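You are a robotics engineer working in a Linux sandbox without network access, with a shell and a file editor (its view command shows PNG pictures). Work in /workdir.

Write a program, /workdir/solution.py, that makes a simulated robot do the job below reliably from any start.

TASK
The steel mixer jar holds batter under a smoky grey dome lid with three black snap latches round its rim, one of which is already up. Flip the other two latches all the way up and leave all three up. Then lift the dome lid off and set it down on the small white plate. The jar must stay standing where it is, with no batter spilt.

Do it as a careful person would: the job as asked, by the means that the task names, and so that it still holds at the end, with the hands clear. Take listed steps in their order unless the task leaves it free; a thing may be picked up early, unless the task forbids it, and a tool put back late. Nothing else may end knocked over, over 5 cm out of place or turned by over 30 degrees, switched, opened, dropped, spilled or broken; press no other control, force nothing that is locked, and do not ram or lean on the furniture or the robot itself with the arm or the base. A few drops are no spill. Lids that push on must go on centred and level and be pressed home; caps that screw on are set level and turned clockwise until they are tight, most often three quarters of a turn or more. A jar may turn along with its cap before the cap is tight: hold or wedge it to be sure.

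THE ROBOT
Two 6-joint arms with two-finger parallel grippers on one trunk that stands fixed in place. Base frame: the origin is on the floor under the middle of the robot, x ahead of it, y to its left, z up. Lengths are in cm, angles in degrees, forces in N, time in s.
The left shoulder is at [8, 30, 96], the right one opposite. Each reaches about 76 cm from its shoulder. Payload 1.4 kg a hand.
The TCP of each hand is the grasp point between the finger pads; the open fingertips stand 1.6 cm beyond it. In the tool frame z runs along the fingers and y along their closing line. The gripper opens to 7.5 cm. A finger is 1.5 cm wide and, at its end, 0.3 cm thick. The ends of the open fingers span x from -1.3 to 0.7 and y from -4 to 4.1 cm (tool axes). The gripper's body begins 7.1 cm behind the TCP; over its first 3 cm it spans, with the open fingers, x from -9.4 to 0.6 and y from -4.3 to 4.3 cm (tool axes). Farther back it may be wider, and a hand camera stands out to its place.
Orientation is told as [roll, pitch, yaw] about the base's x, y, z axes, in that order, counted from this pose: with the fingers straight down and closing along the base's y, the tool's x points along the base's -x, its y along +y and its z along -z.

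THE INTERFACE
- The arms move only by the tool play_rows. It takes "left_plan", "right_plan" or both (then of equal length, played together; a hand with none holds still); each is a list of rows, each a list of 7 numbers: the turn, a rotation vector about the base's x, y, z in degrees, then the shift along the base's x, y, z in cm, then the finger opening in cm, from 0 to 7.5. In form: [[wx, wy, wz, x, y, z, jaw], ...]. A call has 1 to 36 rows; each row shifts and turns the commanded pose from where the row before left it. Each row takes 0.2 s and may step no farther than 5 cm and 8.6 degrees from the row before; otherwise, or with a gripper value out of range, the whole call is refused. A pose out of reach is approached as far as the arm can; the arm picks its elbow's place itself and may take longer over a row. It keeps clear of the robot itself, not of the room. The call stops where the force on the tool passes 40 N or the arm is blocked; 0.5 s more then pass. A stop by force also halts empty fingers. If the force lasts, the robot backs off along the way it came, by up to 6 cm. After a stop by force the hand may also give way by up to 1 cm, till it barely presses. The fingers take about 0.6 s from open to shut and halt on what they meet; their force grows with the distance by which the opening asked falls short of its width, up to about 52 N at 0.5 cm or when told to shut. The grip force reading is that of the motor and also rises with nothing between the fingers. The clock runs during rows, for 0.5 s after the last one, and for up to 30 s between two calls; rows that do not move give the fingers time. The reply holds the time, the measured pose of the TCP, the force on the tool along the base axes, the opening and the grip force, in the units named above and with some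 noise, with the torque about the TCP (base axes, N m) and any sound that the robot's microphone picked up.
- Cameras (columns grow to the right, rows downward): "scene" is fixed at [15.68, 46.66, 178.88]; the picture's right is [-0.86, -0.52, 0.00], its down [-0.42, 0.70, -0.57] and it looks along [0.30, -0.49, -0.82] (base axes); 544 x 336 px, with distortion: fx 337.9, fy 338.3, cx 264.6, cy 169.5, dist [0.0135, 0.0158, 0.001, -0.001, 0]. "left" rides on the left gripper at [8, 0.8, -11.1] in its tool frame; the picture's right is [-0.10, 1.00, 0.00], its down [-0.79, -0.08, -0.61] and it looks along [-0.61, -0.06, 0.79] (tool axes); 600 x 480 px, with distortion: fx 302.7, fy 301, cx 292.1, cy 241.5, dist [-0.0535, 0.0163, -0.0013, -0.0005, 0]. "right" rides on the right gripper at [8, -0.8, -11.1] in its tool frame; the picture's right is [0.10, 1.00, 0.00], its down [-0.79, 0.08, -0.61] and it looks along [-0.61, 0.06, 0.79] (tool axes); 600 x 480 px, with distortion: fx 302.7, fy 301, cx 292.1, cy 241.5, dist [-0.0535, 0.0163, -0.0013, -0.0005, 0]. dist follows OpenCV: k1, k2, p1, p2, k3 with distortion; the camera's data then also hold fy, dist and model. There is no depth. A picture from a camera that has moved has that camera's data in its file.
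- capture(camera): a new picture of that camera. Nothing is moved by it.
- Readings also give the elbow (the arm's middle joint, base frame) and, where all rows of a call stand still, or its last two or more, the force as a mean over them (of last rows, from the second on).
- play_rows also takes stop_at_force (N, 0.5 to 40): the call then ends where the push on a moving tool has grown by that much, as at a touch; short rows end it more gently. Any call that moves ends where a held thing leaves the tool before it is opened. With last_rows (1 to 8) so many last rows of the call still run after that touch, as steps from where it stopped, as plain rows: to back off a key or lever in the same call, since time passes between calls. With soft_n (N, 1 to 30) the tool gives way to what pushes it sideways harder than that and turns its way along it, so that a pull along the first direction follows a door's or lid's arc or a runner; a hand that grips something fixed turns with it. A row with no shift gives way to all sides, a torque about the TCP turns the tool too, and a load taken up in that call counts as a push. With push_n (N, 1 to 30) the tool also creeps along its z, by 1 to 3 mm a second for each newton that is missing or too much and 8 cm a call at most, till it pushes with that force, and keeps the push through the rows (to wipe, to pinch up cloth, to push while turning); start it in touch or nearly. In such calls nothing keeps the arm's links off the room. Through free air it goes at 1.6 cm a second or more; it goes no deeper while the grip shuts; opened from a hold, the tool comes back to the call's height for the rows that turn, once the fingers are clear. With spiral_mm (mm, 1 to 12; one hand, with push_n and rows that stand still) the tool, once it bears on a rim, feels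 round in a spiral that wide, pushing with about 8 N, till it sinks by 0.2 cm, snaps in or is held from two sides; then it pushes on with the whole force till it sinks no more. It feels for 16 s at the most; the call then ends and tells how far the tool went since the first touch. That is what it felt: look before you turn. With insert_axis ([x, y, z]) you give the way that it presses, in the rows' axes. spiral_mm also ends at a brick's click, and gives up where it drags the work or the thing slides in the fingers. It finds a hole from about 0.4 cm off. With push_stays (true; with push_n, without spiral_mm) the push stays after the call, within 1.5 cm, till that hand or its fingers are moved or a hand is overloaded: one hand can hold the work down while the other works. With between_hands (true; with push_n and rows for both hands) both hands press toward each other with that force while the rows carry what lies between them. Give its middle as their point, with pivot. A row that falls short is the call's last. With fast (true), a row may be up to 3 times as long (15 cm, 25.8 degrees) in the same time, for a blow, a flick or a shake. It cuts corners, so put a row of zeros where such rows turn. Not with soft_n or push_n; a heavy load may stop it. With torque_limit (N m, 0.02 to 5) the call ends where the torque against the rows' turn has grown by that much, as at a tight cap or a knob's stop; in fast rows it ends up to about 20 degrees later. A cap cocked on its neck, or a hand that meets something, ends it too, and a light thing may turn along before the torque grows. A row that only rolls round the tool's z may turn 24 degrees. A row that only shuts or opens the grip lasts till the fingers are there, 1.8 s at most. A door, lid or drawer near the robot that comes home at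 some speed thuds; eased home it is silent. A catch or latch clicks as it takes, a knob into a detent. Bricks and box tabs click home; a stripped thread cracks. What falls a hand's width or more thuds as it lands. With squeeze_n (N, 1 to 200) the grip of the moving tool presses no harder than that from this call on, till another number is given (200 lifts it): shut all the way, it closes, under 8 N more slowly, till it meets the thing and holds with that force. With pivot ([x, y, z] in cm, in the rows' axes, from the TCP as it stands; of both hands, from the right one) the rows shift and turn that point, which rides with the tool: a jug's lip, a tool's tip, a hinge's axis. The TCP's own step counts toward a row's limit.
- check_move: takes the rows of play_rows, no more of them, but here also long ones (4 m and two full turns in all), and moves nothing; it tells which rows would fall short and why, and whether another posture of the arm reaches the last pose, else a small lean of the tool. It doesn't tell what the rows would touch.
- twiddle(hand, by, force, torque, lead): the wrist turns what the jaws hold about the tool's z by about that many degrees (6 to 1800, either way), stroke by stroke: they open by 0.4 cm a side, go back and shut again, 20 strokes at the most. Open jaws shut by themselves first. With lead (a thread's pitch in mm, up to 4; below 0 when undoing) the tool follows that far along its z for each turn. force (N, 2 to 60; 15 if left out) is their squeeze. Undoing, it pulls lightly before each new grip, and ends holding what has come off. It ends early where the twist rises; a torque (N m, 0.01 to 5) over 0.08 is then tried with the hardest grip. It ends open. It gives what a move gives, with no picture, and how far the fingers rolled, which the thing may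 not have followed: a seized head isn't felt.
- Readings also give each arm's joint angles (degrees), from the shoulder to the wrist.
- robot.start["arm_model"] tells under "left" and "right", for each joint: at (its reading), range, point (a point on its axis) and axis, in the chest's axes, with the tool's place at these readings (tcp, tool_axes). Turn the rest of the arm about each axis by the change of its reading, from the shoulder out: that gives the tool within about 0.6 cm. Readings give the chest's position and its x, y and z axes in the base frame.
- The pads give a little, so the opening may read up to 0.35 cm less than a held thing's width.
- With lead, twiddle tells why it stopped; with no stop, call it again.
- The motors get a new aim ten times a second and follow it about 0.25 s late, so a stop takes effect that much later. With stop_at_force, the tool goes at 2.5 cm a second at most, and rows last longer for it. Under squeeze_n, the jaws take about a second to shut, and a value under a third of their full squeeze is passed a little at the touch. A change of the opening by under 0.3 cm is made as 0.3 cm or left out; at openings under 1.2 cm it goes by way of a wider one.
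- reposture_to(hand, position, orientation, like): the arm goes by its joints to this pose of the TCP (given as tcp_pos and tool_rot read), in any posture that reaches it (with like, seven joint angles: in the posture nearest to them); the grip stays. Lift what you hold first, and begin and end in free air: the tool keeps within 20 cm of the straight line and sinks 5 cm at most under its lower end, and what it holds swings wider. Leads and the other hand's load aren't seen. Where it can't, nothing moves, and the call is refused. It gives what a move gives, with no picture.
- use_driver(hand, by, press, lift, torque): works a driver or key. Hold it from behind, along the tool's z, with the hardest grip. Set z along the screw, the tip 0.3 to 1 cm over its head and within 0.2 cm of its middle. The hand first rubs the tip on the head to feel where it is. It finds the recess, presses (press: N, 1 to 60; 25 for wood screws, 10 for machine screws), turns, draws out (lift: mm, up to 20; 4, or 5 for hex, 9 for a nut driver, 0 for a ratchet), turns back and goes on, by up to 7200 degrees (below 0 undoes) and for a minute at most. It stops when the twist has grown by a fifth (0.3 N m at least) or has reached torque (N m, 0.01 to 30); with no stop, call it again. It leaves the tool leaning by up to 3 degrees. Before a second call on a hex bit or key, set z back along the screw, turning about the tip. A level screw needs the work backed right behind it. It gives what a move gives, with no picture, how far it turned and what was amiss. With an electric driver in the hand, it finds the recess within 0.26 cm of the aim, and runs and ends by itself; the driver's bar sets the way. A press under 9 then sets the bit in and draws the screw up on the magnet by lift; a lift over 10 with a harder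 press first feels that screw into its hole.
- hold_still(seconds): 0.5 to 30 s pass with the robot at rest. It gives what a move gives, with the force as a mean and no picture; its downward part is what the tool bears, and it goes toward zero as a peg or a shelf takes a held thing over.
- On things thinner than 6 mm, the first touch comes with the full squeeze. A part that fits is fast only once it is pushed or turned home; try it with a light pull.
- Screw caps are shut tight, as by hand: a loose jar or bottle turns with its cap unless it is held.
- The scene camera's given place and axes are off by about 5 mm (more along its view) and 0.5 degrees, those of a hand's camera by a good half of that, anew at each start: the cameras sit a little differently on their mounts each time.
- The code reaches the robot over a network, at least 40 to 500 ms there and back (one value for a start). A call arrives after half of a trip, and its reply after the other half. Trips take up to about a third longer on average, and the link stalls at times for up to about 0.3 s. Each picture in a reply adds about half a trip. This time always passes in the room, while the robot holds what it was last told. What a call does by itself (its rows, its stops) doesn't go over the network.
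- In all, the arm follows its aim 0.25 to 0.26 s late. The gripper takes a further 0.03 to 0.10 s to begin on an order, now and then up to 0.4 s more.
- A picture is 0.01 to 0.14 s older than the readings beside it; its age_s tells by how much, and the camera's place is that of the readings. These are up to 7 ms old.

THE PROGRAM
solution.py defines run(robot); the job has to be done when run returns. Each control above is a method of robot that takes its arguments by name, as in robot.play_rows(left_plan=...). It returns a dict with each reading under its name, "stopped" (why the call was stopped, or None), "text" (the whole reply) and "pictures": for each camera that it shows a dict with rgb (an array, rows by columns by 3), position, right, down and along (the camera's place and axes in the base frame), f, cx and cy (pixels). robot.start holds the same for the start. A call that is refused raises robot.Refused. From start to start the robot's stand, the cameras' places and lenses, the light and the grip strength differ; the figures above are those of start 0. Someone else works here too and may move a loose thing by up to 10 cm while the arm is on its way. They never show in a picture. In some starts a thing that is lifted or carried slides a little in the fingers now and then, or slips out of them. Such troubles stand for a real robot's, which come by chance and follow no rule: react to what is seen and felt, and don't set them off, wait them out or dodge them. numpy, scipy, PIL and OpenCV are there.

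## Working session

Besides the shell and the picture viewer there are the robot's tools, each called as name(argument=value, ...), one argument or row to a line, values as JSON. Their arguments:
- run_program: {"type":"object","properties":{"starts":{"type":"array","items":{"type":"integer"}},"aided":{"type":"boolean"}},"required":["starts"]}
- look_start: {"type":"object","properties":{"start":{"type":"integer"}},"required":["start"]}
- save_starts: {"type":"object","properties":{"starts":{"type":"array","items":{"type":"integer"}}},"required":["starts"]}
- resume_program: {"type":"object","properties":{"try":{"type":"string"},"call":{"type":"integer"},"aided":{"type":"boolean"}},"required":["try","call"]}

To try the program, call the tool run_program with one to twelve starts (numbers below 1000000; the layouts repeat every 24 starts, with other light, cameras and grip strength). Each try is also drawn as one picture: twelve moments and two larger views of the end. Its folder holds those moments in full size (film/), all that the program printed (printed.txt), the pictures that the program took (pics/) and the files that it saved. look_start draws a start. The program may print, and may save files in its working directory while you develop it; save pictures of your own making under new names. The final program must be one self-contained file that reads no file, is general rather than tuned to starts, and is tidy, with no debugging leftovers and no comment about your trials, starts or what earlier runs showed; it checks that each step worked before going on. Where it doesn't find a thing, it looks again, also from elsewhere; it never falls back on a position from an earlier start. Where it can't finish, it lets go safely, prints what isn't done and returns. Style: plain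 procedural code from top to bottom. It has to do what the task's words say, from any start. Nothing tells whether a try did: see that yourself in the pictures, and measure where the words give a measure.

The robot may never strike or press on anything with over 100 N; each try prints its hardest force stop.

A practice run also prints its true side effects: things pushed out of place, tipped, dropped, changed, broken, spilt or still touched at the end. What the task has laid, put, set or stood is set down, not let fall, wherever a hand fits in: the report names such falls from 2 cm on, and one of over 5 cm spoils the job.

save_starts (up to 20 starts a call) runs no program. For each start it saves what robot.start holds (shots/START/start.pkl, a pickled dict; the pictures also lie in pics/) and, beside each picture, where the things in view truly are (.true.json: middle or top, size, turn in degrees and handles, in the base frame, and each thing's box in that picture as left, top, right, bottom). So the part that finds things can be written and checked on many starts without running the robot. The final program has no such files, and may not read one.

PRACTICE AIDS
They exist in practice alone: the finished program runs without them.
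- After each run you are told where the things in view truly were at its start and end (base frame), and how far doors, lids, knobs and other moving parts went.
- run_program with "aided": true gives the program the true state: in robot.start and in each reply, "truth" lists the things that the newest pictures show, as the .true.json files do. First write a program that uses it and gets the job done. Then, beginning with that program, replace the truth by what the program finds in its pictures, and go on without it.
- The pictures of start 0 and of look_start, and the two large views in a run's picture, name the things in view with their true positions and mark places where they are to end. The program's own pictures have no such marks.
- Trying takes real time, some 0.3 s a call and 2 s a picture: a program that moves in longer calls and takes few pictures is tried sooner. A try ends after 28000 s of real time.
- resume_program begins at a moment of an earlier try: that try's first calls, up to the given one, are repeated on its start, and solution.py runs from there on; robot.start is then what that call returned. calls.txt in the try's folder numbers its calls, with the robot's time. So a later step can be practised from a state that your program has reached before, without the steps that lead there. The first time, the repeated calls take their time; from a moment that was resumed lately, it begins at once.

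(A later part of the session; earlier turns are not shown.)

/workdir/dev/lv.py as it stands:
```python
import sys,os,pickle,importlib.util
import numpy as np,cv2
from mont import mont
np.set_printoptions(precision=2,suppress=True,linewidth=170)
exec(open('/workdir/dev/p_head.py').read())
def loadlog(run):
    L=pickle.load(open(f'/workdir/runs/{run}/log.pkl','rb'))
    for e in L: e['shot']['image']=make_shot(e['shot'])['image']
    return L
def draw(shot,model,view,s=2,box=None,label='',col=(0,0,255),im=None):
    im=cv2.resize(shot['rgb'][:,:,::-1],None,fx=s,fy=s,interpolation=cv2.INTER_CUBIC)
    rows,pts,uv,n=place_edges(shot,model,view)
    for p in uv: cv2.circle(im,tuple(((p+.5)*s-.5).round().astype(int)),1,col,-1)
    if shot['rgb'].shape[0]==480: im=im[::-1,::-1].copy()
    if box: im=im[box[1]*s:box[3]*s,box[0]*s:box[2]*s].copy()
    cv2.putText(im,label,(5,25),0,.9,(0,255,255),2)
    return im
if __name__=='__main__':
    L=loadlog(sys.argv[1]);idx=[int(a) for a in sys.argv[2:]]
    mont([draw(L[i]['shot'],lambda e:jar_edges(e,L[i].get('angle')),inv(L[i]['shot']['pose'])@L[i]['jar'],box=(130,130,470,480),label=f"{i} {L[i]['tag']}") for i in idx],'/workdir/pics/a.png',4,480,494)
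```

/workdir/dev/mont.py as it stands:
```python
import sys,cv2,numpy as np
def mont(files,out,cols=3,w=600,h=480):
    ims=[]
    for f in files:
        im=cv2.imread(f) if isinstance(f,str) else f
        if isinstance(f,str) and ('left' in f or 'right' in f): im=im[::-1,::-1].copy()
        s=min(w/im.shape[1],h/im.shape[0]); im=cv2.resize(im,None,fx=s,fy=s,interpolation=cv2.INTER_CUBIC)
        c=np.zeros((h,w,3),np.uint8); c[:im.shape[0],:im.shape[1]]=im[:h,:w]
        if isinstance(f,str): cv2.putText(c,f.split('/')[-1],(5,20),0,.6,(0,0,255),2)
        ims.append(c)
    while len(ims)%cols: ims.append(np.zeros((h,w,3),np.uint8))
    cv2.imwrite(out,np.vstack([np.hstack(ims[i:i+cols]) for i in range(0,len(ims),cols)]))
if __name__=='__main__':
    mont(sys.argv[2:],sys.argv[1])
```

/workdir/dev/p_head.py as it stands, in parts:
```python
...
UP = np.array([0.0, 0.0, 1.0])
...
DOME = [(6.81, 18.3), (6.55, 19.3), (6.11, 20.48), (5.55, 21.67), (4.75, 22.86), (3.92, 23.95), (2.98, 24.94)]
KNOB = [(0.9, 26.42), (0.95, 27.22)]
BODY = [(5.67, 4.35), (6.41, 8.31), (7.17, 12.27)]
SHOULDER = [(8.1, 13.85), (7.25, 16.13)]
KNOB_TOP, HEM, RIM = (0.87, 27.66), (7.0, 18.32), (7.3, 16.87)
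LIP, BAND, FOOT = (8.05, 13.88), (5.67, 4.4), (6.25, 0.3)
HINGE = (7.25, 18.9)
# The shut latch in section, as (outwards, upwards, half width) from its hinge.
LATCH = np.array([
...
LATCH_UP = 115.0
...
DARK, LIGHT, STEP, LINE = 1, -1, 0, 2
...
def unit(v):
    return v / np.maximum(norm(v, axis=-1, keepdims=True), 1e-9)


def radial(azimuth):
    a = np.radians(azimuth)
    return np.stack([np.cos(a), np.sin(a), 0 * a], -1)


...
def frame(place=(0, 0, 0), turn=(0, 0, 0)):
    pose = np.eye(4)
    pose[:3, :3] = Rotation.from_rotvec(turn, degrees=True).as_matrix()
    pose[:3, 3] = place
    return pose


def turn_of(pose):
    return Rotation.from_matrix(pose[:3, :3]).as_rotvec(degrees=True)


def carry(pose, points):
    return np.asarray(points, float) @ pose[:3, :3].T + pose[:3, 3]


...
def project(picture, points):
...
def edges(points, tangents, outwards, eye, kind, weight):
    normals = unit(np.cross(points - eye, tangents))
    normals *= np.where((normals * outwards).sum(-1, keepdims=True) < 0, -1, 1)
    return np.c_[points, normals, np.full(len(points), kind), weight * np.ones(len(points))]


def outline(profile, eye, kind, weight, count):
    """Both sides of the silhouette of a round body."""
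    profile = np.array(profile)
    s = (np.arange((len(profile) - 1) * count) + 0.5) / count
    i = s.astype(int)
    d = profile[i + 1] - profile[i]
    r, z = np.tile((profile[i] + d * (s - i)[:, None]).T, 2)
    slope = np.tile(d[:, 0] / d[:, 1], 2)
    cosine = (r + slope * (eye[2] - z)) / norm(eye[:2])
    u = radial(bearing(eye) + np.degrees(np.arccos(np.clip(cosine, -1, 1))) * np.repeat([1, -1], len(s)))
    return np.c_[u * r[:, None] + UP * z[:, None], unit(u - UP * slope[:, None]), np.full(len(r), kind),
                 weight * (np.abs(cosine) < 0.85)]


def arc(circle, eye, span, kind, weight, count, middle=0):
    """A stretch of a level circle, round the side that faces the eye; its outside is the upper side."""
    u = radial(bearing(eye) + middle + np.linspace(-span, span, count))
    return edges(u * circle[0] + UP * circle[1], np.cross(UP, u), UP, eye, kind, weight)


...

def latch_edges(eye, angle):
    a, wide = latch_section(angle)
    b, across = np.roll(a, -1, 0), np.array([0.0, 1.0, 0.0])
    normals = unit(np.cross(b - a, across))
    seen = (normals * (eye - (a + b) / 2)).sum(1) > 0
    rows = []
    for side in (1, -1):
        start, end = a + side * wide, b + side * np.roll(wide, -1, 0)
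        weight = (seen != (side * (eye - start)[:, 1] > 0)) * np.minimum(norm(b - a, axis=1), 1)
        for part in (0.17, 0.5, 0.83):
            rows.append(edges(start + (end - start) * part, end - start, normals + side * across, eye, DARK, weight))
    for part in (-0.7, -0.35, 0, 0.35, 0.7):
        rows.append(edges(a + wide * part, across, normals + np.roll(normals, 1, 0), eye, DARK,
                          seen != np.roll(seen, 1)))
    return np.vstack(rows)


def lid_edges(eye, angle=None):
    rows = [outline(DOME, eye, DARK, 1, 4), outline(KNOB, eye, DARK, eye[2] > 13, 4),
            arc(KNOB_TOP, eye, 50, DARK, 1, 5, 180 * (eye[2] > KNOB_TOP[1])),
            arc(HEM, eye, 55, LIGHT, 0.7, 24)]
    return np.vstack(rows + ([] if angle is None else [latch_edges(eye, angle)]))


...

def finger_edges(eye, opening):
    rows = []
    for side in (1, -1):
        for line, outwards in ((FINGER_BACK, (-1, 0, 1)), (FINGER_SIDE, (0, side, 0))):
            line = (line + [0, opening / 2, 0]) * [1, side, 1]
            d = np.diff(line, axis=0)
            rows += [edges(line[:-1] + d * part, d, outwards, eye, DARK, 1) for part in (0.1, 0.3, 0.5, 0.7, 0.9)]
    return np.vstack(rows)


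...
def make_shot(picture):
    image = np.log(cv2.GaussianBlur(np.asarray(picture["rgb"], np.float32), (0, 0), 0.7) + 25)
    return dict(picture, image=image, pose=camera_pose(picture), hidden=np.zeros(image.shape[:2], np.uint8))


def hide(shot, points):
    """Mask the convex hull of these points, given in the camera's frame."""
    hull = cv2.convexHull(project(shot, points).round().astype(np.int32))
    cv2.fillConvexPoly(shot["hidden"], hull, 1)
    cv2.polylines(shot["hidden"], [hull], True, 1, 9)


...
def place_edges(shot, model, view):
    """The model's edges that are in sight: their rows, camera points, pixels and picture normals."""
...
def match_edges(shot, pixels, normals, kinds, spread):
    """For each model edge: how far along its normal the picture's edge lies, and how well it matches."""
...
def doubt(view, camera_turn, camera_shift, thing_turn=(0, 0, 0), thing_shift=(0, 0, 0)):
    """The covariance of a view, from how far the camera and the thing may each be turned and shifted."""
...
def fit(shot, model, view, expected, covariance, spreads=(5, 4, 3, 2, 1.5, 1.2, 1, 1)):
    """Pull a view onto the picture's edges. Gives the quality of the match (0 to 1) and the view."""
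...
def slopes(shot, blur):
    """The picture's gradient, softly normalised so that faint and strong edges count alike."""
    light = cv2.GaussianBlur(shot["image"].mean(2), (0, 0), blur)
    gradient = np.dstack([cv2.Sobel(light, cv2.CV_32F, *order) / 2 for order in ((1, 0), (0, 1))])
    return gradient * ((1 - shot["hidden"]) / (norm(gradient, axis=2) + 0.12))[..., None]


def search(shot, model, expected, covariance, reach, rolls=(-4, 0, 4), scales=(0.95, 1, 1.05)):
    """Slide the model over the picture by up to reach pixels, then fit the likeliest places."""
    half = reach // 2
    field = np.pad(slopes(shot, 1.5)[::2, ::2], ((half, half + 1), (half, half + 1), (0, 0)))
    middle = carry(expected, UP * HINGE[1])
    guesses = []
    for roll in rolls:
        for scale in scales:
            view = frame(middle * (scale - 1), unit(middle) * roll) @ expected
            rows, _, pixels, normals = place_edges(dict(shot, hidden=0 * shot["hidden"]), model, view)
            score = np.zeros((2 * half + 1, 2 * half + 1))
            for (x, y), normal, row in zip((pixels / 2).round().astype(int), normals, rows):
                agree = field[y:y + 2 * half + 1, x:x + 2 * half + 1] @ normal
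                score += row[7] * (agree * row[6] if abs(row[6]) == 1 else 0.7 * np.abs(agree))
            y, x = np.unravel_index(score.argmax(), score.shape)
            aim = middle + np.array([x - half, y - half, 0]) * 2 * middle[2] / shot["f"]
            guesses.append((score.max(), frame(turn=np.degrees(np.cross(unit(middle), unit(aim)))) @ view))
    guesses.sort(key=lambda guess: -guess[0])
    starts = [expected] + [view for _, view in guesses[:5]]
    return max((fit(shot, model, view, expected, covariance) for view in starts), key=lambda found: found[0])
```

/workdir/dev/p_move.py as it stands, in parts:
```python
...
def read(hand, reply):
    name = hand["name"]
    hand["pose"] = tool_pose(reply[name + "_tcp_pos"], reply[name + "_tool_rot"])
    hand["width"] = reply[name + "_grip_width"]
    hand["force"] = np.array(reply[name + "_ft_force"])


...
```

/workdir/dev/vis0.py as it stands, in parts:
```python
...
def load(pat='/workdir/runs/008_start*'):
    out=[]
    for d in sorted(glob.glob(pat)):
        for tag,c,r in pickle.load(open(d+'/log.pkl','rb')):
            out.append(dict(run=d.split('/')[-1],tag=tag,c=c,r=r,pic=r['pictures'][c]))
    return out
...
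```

View /workdir/pics/a.png

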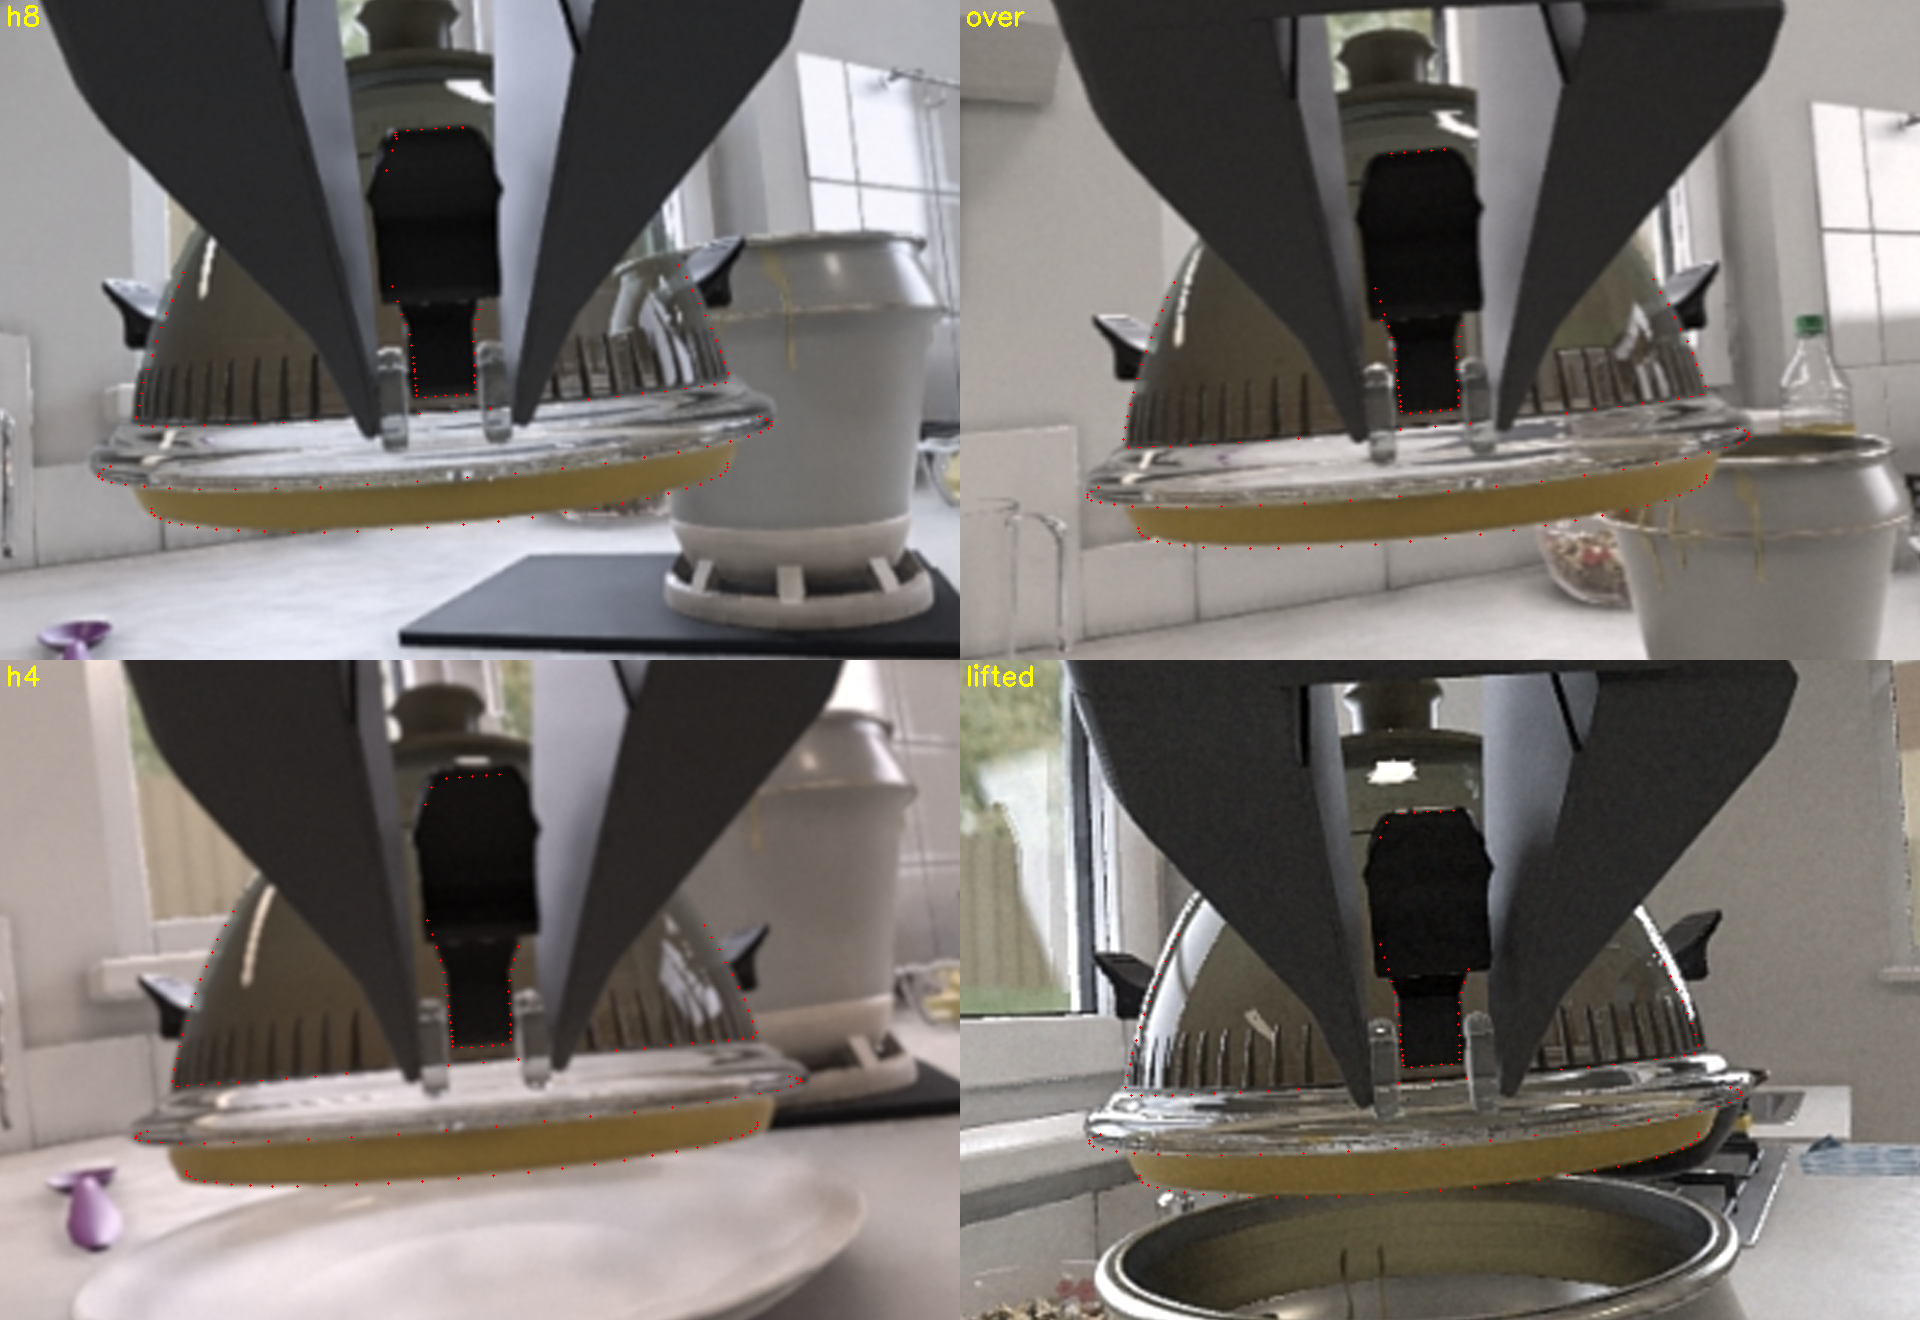

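```bash
cd /workdir/dev; cp p_head.py old_head1.py; python - <<'E'
s=open('p_head.py').read()
i=s.index('def search(')
s=s[:i]+'''def slide(shot, field, model, view):
    """Slide the model over the padded field of slopes. Gives the best score and the view turned to that place."""
    half = (len(field) - len(shot["hidden"]) // 2) // 2
    rows, points, pixels, normals = place_edges(dict(shot, hidden=0 * shot["hidden"]), model, view)
    if len(rows) < 12:
        return 0.0, view
    score = np.zeros((2 * half + 1, 2 * half + 1))
    for (x, y), normal, row in zip((pixels / 2).round().astype(int), normals, rows):
        agree = field[y:y + 2 * half + 1, x:x + 2 * half + 1] @ normal
        score += row[7] * (agree * row[6] if abs(row[6]) == 1 else 0.7 * np.abs(agree))
    y, x = np.unravel_index(score.argmax(), score.shape)
    middle = points.mean(0)
    aim = middle + np.array([x - half, y - half, 0]) * 2 * middle[2] / shot["f"]
    return score.max(), frame(turn=np.degrees(np.cross(unit(middle), unit(aim)))) @ view


def search(shot, model, poses, reach, slack):
    """Look for a thing within reach pixels of any of these poses; slack holds the arguments of doubt.
    Gives the quality of the match and the thing's pose."""
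    half = reach // 2
    field = np.pad(slopes(shot, 1.5)[::2, ::2], ((half, half + 1), (half, half + 1), (0, 0)))
    guesses = []
    for pose in poses:
        expected = inv(shot["pose"]) @ pose
        middle = carry(expected, model(inv(expected)[:3, 3])[:, :3].mean(0))
        for roll in (-4, 0, 4):
            for scale in (0.95, 1, 1.05):
                view = frame(middle * (scale - 1), unit(middle) * roll) @ expected
                guesses.append((*slide(shot, field, model, view), expected))
    guesses.sort(key=lambda guess: -guess[0])
    starts = [(view, expected) for _, view, expected in guesses[:6]] + [(guesses[0][2], guesses[0][2])]
    quality, view = max((fit(shot, model, view, expected, doubt(expected, *slack)) for view, expected in starts),
                        key=lambda found: found[0])
    return quality, shot["pose"] @ view


def around(place, reach, step):
    """Upright poses on a level grid round a place."""
    steps = np.arange(-reach, reach + 0.1, step)
    return [frame(np.add(place, (x, y, 0))) for x in steps for y in steps]
'''
s=s.replace('''def finger_edges(''','''def loose_lid_edges(eye):
    return np.vstack([lid_edges(eye, LATCH_UP), arc(GASKET, eye, 65, STEP, 1, 24), arc(FLANGE, eye, 55, STEP, 0.5, 16)])


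def plate_edges(eye):
    u = radial(np.arange(0, 360, 5))
    return edges(u * PLATE_RADIUS, np.cross(UP, u), u, eye, LIGHT, 1)


def finger_edges(''')
s=s.replace('HINGE = (7.25, 18.9)\n','FLANGE, GASKET = (7.6, 17.35), (6.6, 16.45)\nHINGE = (7.25, 18.9)\nPLATE_RADIUS = 8.95\n')
open('p_head.py','w').write(s)
E
cat > e7.py <<'E'
from lv import *
import json,time,glob
for n in range(40):
    D=pickle.load(open(f'/workdir/shots/{n}/start.pkl','rb'));sh=make_shot(D['pictures']['scene'])
    T=json.load(open(glob.glob(f'/workdir/shots/{n}/pics/*scene.true.json')[0]));T=T.get('things',T) if isinstance(T,dict) else T
    j=[x for x in T if x['name']=='mixer jar'][0]['centre'];c=np.array((j[0]-1.4,j[1]+.3,90.8))
    t=time.time();q,p=search(sh,jar_edges,around((55,0,90.8),24,12),30,(.6,.6,(0,0,0),(10,10,.5)))
    print(n,round(q,2),p[:3,3]-c,turn_of(p),round(time.time()-t,1))
E
python e7.py
```

```text
0 0.55 [0.51 0.69 0.7 ] [-0.08 -0.18 -0.01] 1.1
1 0.5 [-0.6  -1.39  0.15] [-0.12  0.    0.02] 1.1
2 0.5 [0.26 0.34 0.49] [-0.26  0.1   0.01] 1.1
3 0.55 [0.26 0.68 0.6 ] [-0.24  0.01  0.02] 1.1
4 0.48 [-1.82 -0.11  0.39] [0.08 0.04 0.03] 1.1
5 0.53 [-0.42 -0.49  0.46] [ 0.07 -0.22 -0.05] 1.1
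6 0.52 [ 0.31 -0.45  1.12] [-0.35 -0.26  0.03] 1.2
7 0.53 [-1.32 -0.56  0.21] [0.07 0.02 0.03] 1.2
8 0.36 [ 0.78 -0.51  0.16] [-0.05 -0.03  0.01] 1.1
9 0.58 [-0.19  0.26  1.49] [-0.46 -0.25  0.03] 1.2
10 0.51 [0.17 0.96 0.5 ] [-0.07 -0.05  0.03] 1.2
11 0.56 [0.34 0.53 0.2 ] [-0.   -0.12 -0.03] 1.1
12 0.48 [-1.03 -0.64  0.59] [ 0.12 -0.17  0.02] 1.1
13 0.57 [-0.33 -1.66  0.76] [ 0.18 -0.26  0.04] 1.2
14 0.55 [-0.75  0.11  0.35] [ 0.11 -0.06 -0.04] 1.1
15 0.45 [-0.52  1.96  0.93] [-0.26 -0.19  0.01] 1.2
16 0.46 [0.46 0.41 1.11] [-0.36 -0.21  0.01] 1.1
17 0.56 [-0.49 -0.44  1.22] [ 0.33 -0.33 -0.04] 1.1
18 0.55 [-1.06 -0.93 -0.13] [-0.02  0.07  0.06] 1.1
19 0.41 [-1.19 -0.64  0.26] [-0.06 -0.06  0.  ] 1.1
20 0.5 [ 0.26 -1.12  1.57] [-0.52 -0.23  0.  ] 1.1
21 0.54 [-0.87 -0.68  1.08] [ 0.28 -0.27  0.  ] 1.3
22 0.4 [-0.15 -0.03  0.37] [-0.02  0.11  0.  ] 1.0
23 0.56 [-0.74 -0.26  0.02] [-0.02 -0.03 -0.05] 1.2
24 0.57 [0.04 0.43 0.79] [-0.3  -0.04  0.02] 1.1
25 0.59 [-0.01 -0.93  0.89] [ 0.2  -0.38 -0.02] 1.1
26 0.55 [-1.32 -0.05 -0.04] [-0.11 -0.06  0.05] 1.1
27 0.6 [-0.22 -0.66  0.84] [ 0.12 -0.36 -0.03] 1.1
28 0.52 [-0.53 -0.26  1.22] [ 0.17 -0.33 -0.02] 1.1
29 0.58 [-0.65 -0.62  0.05] [ 0.06  0.   -0.  ] 1.1
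30 0.54 [-0.35  0.4   0.48] [ 0.09 -0.04  0.02] 1.1
31 0.58 [-0.72 -1.03  1.33] [ 0.51 -0.33 -0.03] 1.2
32 0.42 [ 0.93 -0.25  0.51] [-0.13  0.01  0.01] 1.1
33 0.53 [0.24 0.96 0.96] [-0.26 -0.28 -0.02] 1.1
34 0.53 [-0.28 -0.84  1.17] [ 0.15 -0.43  0.03] 1.2
35 0.52 [-1.42  0.68  0.53] [ 0.15 -0.15  0.06] 1.2
36 0.56 [0.33 0.14 0.98] [-0.38 -0.06 -0.01] 1.1
37 0.47 [ 0.21 -0.53  0.51] [ 0.1  -0.12 -0.  ] 1.1
38 0.5 [0.69 0.78 0.71] [ 0.17 -0.2  -0.  ] 1.1
39 0.55 [0.21 0.9  0.05] [ 0.05 -0.03 -0.03] 1.1
```

```bash
cd /workdir/dev; python - <<'E'
s=open('p_head.py').read()
s=s.replace('''                          seen != np.roll(seen, 1)))
    return np.vstack(rows)
''','''                          seen != np.roll(seen, 1)))
    rows = np.vstack(rows)
    rows[:, 7] *= ~behind_jar(eye, rows[:, :3])
    return rows
''')
s=s.replace('''def latch_edges(''','''def behind_jar(eye, points):
    radii, heights = np.array(BODY + SHOULDER + DOME + KNOB).T
    rays = points[:, None] + unit(eye - points)[:, None] * np.arange(1, 16, 1.5)[:, None]
    return (norm(rays[..., :2], axis=2) < np.interp(rays[..., 2], heights, radii, 0, 0) - 0.2).any(1)


def latch_edges(''')
s+='''

def latch_score(shot, jar, angle, spread=1.5):
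    """How much speaks for (above 0) or against a latch at this angle on the x axis of the jar's frame."""
    rows, _, pixels, normals = place_edges(shot, lambda eye: latch_edges(eye, angle), inv(shot["pose"]) @ jar)
    if len(rows) == 0:
        return 0.0
    return rows[:, 7] @ (match_edges(shot, pixels, normals, rows[:, 6], spread)[1] - 0.35)
'''
open('p_head.py','w').write(s)
E
cat > e8.py <<'E'
from lv import *
import json,time,glob
for n in range(40):
    D=pickle.load(open(f'/workdir/shots/{n}/start.pkl','rb'));sh=make_shot(D['pictures']['scene'])
    q,p=search(sh,jar_edges,around((55,0,90.8),12,12),30,(.6,.6,(0,0,0),(10,10,.5)))
    qf,pf=search(sh,jar_edges,around((55,50,90.8),24,12)+around((55,-50,90.8),24,12),30,(.6,.6,(0,0,0),(10,10,.5)))
    S=np.array([[latch_score(sh,p@frame(turn=(0,0,az)),a) for a in (0,115)] for az in range(0,360,3)])
    T=S.max(1).reshape(3,40).sum(0);k=T.argmax();far=[abs((i-k+20)%40-20)>6 for i in range(40)]
    print(n,round(q,2),'false',round(qf,2),pf[:2,3].round(),'az',k*3,T[k].round(1),T[far].max().round(1),S[k::40].ravel().round(0))
E
python e8.py
```

```text
0 0.55 false 0.28 [ 65. -55.] az 0 40.8 1.4 [ -2.  12.  14.  -5.  14. -10.]
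1 0.5 false 0.37 [80. 46.] az 117 42.9 10.2 [13. -9. 17.  5. -5. 13.]
2 0.5 false 0.29 [ 61. -55.] az 0 40.3 2.7 [-4. 16. 11. -3. 13. -9.]
3 0.55 false 0.29 [ 66. -52.] az 0 39.3 0.1 [-3. 15. 14. -3. 10. -9.]
4 0.48 false 0.37 [77. 48.] az 0 41.0 1.8 [-1. 14. 18. -8. 10. -2.]
5 0.53 false 0.32 [80. 52.] az 117 26.0 2.9 [  1. -11.  15.  -4.  -9.  10.]
6 0.52 false 0.3 [ 73. -68.] az 0 29.5 4.3 [-8. 16. 12. -3.  2. -3.]
7 0.53 false 0.33 [78. 48.] az 0 36.7 7.3 [-0. 13. 12. -9. 12. -3.]
8 0.36 false 0.2 [ 26. -54.] az 3 1.6 -7.0 [ -9. -11.  12.  -1.  -1. -12.]
9 0.58 false 0.29 [ 65. -57.] az 0 43.4 4.4 [ -4.  17.  13.  -3.  13. -10.]
10 0.51 false 0.28 [ 33. -63.] az 0 42.0 -0.2 [-4. 18. 13. -2. 11. -8.]
11 0.56 false 0.31 [ 65. -64.] az 0 30.0 4.8 [-4. 13. 12. -4.  5. -7.]
12 0.48 false 0.31 [80. 47.] az 0 40.8 -1.5 [-7. 18. 10. -6. 13. -2.]
13 0.57 false 0.36 [82. 53.] az 117 31.8 7.9 [ 1. -9. 17. -1. -9. 13.]
14 0.55 false 0.38 [79. 53.] az 117 40.5 14.6 [13. -9. 17.  3. -4. 11.]
15 0.45 false 0.3 [ 70. -47.] az 0 35.0 0.2 [  0.   7.  12.  -0.  16. -11.]
16 0.46 false 0.27 [ 74. -56.] az 0 37.1 2.8 [ -1.  10.  14.  -6.  12. -10.]
17 0.56 false 0.36 [80. 53.] az 117 35.8 9.5 [ 8. -5. 17. -2. -5. 12.]
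18 0.55 false 0.33 [77. 50.] az 117 41.1 8.3 [ 12. -10.  18.  -2.  -4.  11.]
19 0.41 false 0.32 [80. 52.] az 117 34.0 3.3 [  5. -11.  16.  -0. -11.  13.]
20 0.5 false 0.27 [ 59. -60.] az 0 36.6 -3.1 [ -2.  13.  13.  -4.  11. -10.]
21 0.54 false 0.34 [80. 53.] az 117 34.1 1.2 [  6. -11.  16.  -3.  -4.  12.]
22 0.4 false 0.25 [ 61. -57.] az 0 39.7 -2.4 [-3. 17. 14. -2.  9. -8.]
23 0.56 false 0.33 [79. 52.] az 117 30.5 1.7 [  2. -11.  17.  -5. -10.  11.]
24 0.57 false 0.33 [ 69. -63.] az 0 41.1 2.5 [ -1.  13.  14.  -3.  14. -10.]
25 0.59 false 0.34 [80. 46.] az 117 41.0 7.9 [ 13. -11.  17.  -5.   1.  11.]
26 0.55 false 0.33 [78. 53.] az 117 32.3 10.0 [  7. -11.  15.  -6.  -3.  10.]
27 0.6 false 0.32 [84. 51.] az 117 39.4 8.8 [ 12. -11.  17.  -4.  -2.  10.]
28 0.52 false 0.33 [80. 48.] az 117 44.6 11.5 [ 15. -10.  17.  -1.  -1.  12.]
29 0.58 false 0.36 [80. 52.] az 117 41.0 9.5 [ 11. -10.  17.  -3.  -5.  13.]
30 0.54 false 0.32 [84. 53.] az 117 37.4 5.5 [ 12. -10.  15.  -3.   1.  11.]
31 0.58 false 0.34 [81. 48.] az 117 37.2 4.7 [  6. -11.  18.  -3.  -5.  14.]
32 0.42 false 0.25 [ 62. -60.] az 0 37.9 -5.4 [-4. 16.  8. -5. 15. -9.]
33 0.53 false 0.33 [ 72. -65.] az 0 22.2 9.5 [-6. 12. 10. -3.  0. -7.]
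34 0.53 false 0.34 [79. 48.] az 117 39.6 6.9 [14. -9. 16. -9.  3. 10.]
35 0.52 false 0.32 [78. 53.] az 0 28.9 -0.8 [ -4.  12.   6. -11.  11.  -2.]
36 0.56 false 0.32 [ 28. -52.] az 0 42.9 2.4 [ -1.  13.  14.  -4.  16. -10.]
37 0.47 false 0.34 [81. 51.] az 117 35.3 1.0 [ 3. -6. 18. -1. -9. 14.]
38 0.5 false 0.37 [82. 55.] az 0 28.6 7.1 [ -2.  14.   4. -10.  11.  -4.]
39 0.55 false 0.32 [ 64. -61.] az 0 39.4 1.2 [-1. 13. 11. -4. 15. -9.]
```

```bash
cd /workdir/dev; cat > v7.py <<'E'
from lv import *
ims=[]
for n in (8,33,22):
    D=pickle.load(open(f'/workdir/shots/{n}/start.pkl','rb'));sh=make_shot(D['pictures']['scene'])
    q,p=search(sh,jar_edges,around((55,0,90.8),12,12),30,(.6,.6,(0,0,0),(10,10,.5)))
    v=inv(sh['pose'])@p;u=project(sh,carry(v,(0,0,14))).astype(int)
    box=(max(u[0]-70,0),max(u[1]-70,0),u[0]+70,u[1]+70)
    ims.append(draw(sh,jar_edges,v,s=4,box=box,label=str(n)))
mont(ims,'/workdir/pics/a.png',3,560,560)
E
python v7.py
```

```text
(no output)
```

View /workdir/pics/a.png

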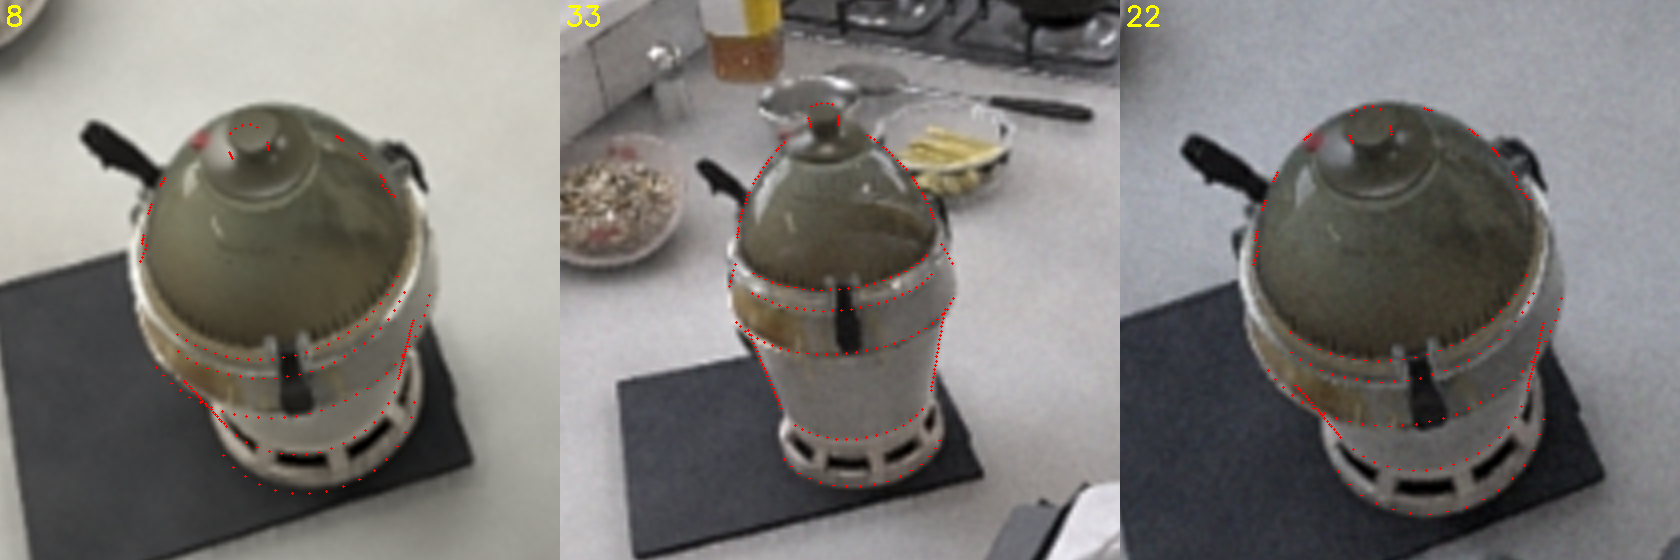

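```bash
cd /workdir/dev; python - <<'E'
s=open('p_head.py').read()
s=s.replace("weight * (np.abs(cosine) < 0.85)]","weight * (np.abs(cosine) < 1)]")
s=s.replace("outline(DOME, eye, DARK, 1, 4)","outline(DOME, eye, DARK, 0.8, 5)")
open('p_head.py','w').write(s)
E
sed -i 's/for n in range(40)/for n in (1,5,6,8,13,15,19,22,32,33,37,38)/' e8.py; python e8.py
cat > e9.py <<'E'
from lv import *
import time,glob
for run in sorted(glob.glob('/workdir/runs/01[45]_*')):
    run=run.split('/')[-1];L=loadlog(run);o=''
    for t in ('home','stand','h8','h4','h2'):
        e=[e for e in L if e['tag']==t]
        if not e: continue
        e=e[0];sh=e['shot'];c=np.array(e['truth']['side plate']['centre'])+[0,0,1]
        t0=time.time()
        q,p=search(sh,plate_edges,around((50,22,92),16,4) if t=='home' else around(c,8,4),50,(3,1,(0,0,0),(5,5,1)))
        n=len(place_edges(sh,plate_edges,inv(sh['pose'])@p)[0])
        o+=f" |{t} {q:.2f} n{n} {(p[:3,3]-c).round(1)} {np.degrees(np.arccos(p[2,2])):.0f}"
    print(run[9:],o,round(time.time()-t0,1))
E
python e9.py
```

```text
1 0.5 false 0.37 [80. 46.] az 117 42.9 10.3 [13. -9. 17.  5. -5. 13.]
5 0.53 false 0.32 [80. 52.] az 117 26.6 2.9 [  1. -11.  15.  -4.  -9.  10.]
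6 0.52 false 0.3 [ 73. -68.] az 0 29.6 4.3 [-8. 16. 12. -4.  2. -3.]
8 0.38 false 0.21 [ 26. -52.] az 0 34.8 -8.7 [-2. 17.  9. -3.  9. -9.]
13 0.57 false 0.36 [82. 53.] az 117 31.8 7.7 [ 1. -9. 17. -1. -9. 13.]
15 0.45 false 0.3 [ 70. -47.] az 0 35.1 0.1 [  0.   7.  12.  -0.  16. -11.]
19 0.39 false 0.32 [80. 52.] az 117 34.3 3.1 [  5. -11.  16.  -0. -11.  14.]
22 0.42 false 0.25 [ 62. -57.] az 0 39.5 -2.6 [-3. 17. 14. -2.  9. -8.]
32 0.43 false 0.25 [ 62. -59.] az 0 37.4 -5.2 [-4. 16.  7. -5. 14. -9.]
33 0.53 false 0.33 [ 72. -65.] az 0 22.2 9.6 [-7. 12. 10. -3.  0. -7.]
37 0.47 false 0.34 [81. 51.] az 117 35.3 0.7 [ 3. -6. 18. -1. -9. 14.]
38 0.5 false 0.37 [82. 55.] az 0 28.2 7.1 [ -2.  14.   4. -10.  11.  -4.]
0  |home 0.44 n71 [0.8 1.5 0.3] 5 |h8 0.32 n72 [ 9.2 -4.4  3.3] 4 |h4 0.42 n65 [ 7.7 -3.1  4.9] 6 |h2 0.40 n72 [ 6.  -5.4 -0.9] 2 0.4
1  |home 0.47 n72 [-0.7 -0.1 -1.7] 5 |h8 0.39 n72 [ 9.  -9.3  1.4] 2 |h4 0.38 n61 [ 8.7 -3.4  3.9] 6 |h2 0.46 n63 [ 9.2 -3.7  2.1] 3 0.4
12  |home 0.44 n72 [-0.4  0.6 -1.5] 4 |stand 0.32 n72 [ 2.1 -0.3 -3.3] 5 |h8 0.27 n72 [ 7.  -1.6  2.9] 4 |h4 0.39 n62 [ 9.4 -3.6  3.7] 5 |h2 0.37 n72 [-0.3  0.1 -0.7] 3 0.4
13  |home 0.42 n72 [-0.  -1.1 -0.4] 2 |stand 0.31 n72 [ 1.9 -2.2 -1.9] 4 |h8 0.31 n65 [ 0.  -1.  -0.4] 3 |h4 0.38 n65 [10.5 -4.4  3.1] 4 |h2 0.41 n66 [ 6.  -3.4  1.6] 1 0.4
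14  |home 0.44 n72 [ 0.2 -0.  -0.4] 2 |stand 0.33 n72 [ 2.4 -0.9 -2.2] 3 |h8 0.35 n70 [ 0.4 -0.1 -0.2] 2 |h4 0.42 n72 [ 0.2 -0.2  0.1] 1 |h2 0.34 n65 [ 8.3 -4.   1. ] 2 0.4
15  |home 0.43 n72 [0.7 0.6 0.3] 3 |stand 0.33 n72 [-1.5  0.8  2.1] 2 |h8 0.29 n72 [ 0.8 -0.   0.3] 2 |h4 0.34 n72 [-0.1 -1.7  0.4] 2 |h2 0.39 n72 [ 7.1 -6.1 -2.4] 6 0.4
16  |home 0.43 n72 [0.6 0.7 0.5] 2 |stand 0.33 n72 [ 0.9 -0.1 -0.8] 5 |h8 0.28 n72 [ 0.3 -0.3  0.2] 3 |h4 0.34 n65 [ 6.3 -5.3  3.3] 3 |h2 0.41 n72 [ 4.7 -0.9 -1.5] 5 0.4
17  |home 0.47 n72 [0.4 0.5 0.5] 2 |stand 0.33 n72 [-1.5  0.7  1.8] 2 |h8 0.28 n67 [-0.9  0.2  1.6] 3 |h4 0.40 n63 [ 9.  -4.3  3.4] 5 |h2 0.36 n72 [ 5.2 -2.3 -1.8] 7 0.4
18  |home 0.47 n72 [1.2 1.  1.3] 3 |stand 0.31 n72 [0.4 0.9 1.3] 3 |h8 0.34 n72 [0.3 0.1 1.5] 4 |h4 0.39 n63 [10.9 -4.7  3.1] 4 |h2 0.43 n64 [ 7.4 -3.5  1.6] 2 0.4
19  |home 0.46 n72 [-0.1 -0.9 -0.9] 3 |stand 0.37 n72 [ 1.1 -2.  -1.9] 7 |h8 0.35 n67 [ 0.  -1.1 -0.9] 5 |h4 0.44 n64 [ 5.8 -3.3  3.7] 2 |h2 0.46 n64 [ 5.1 -3.2  2. ] 2 0.4
20  |home 0.44 n72 [1.  0.4 0.8] 1 |stand 0.32 n72 [ 2.6 -0.6 -0.7] 1 |h8 0.34 n72 [0.4 0.  1.4] 4 |h4 0.34 n72 [ 1.2 -0.8  0.4] 1 |h2 0.37 n72 [10.3 -6.2 -2.7] 6 0.4
21  |home 0.45 n72 [0.7 1.2 0.6] 3 |stand 0.35 n72 [ 1.9 -0.2 -1. ] 0 |h8 0.37 n72 [0.5 0.6 0.9] 4 |h4 0.39 n62 [ 9.3 -4.7  3.7] 5 |h2 0.37 n69 [ 6.9 -6.9  0.5] 3 0.4
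```

```bash
cd /workdir/dev; cat > v8.py <<'E'
from lv import *
ims=[]
def mask(sh,lid):
    u=radial(np.arange(0,360,15));hide(sh,carry(inv(sh['pose'])@lid,np.vstack([u*r+UP*z for r,z in (GASKET,FLANGE,DOME[3],KNOB_TOP)])))
for run in ('015_start12','015_start16','015_start19'):
    L=loadlog(run)
    for t in ('stand','h8','h2'):
        e=[e for e in L if e['tag']==t][0];sh=e['shot'];c=np.array(e['truth']['side plate']['centre'])+[0,0,1]
        mask(sh,e['jar'])
        q,p=search(sh,plate_edges,around(c,8,4),50,(3,1,(0,0,0),(5,5,1)))
        ims.append(draw(sh,plate_edges,inv(sh['pose'])@p,s=2,box=(120,270,480,480),label=f'{t} {q:.2f}'))
mont(ims,'/workdir/pics/a.png',3,660,385)
E
python v8.py
```

```text
(no output)
```

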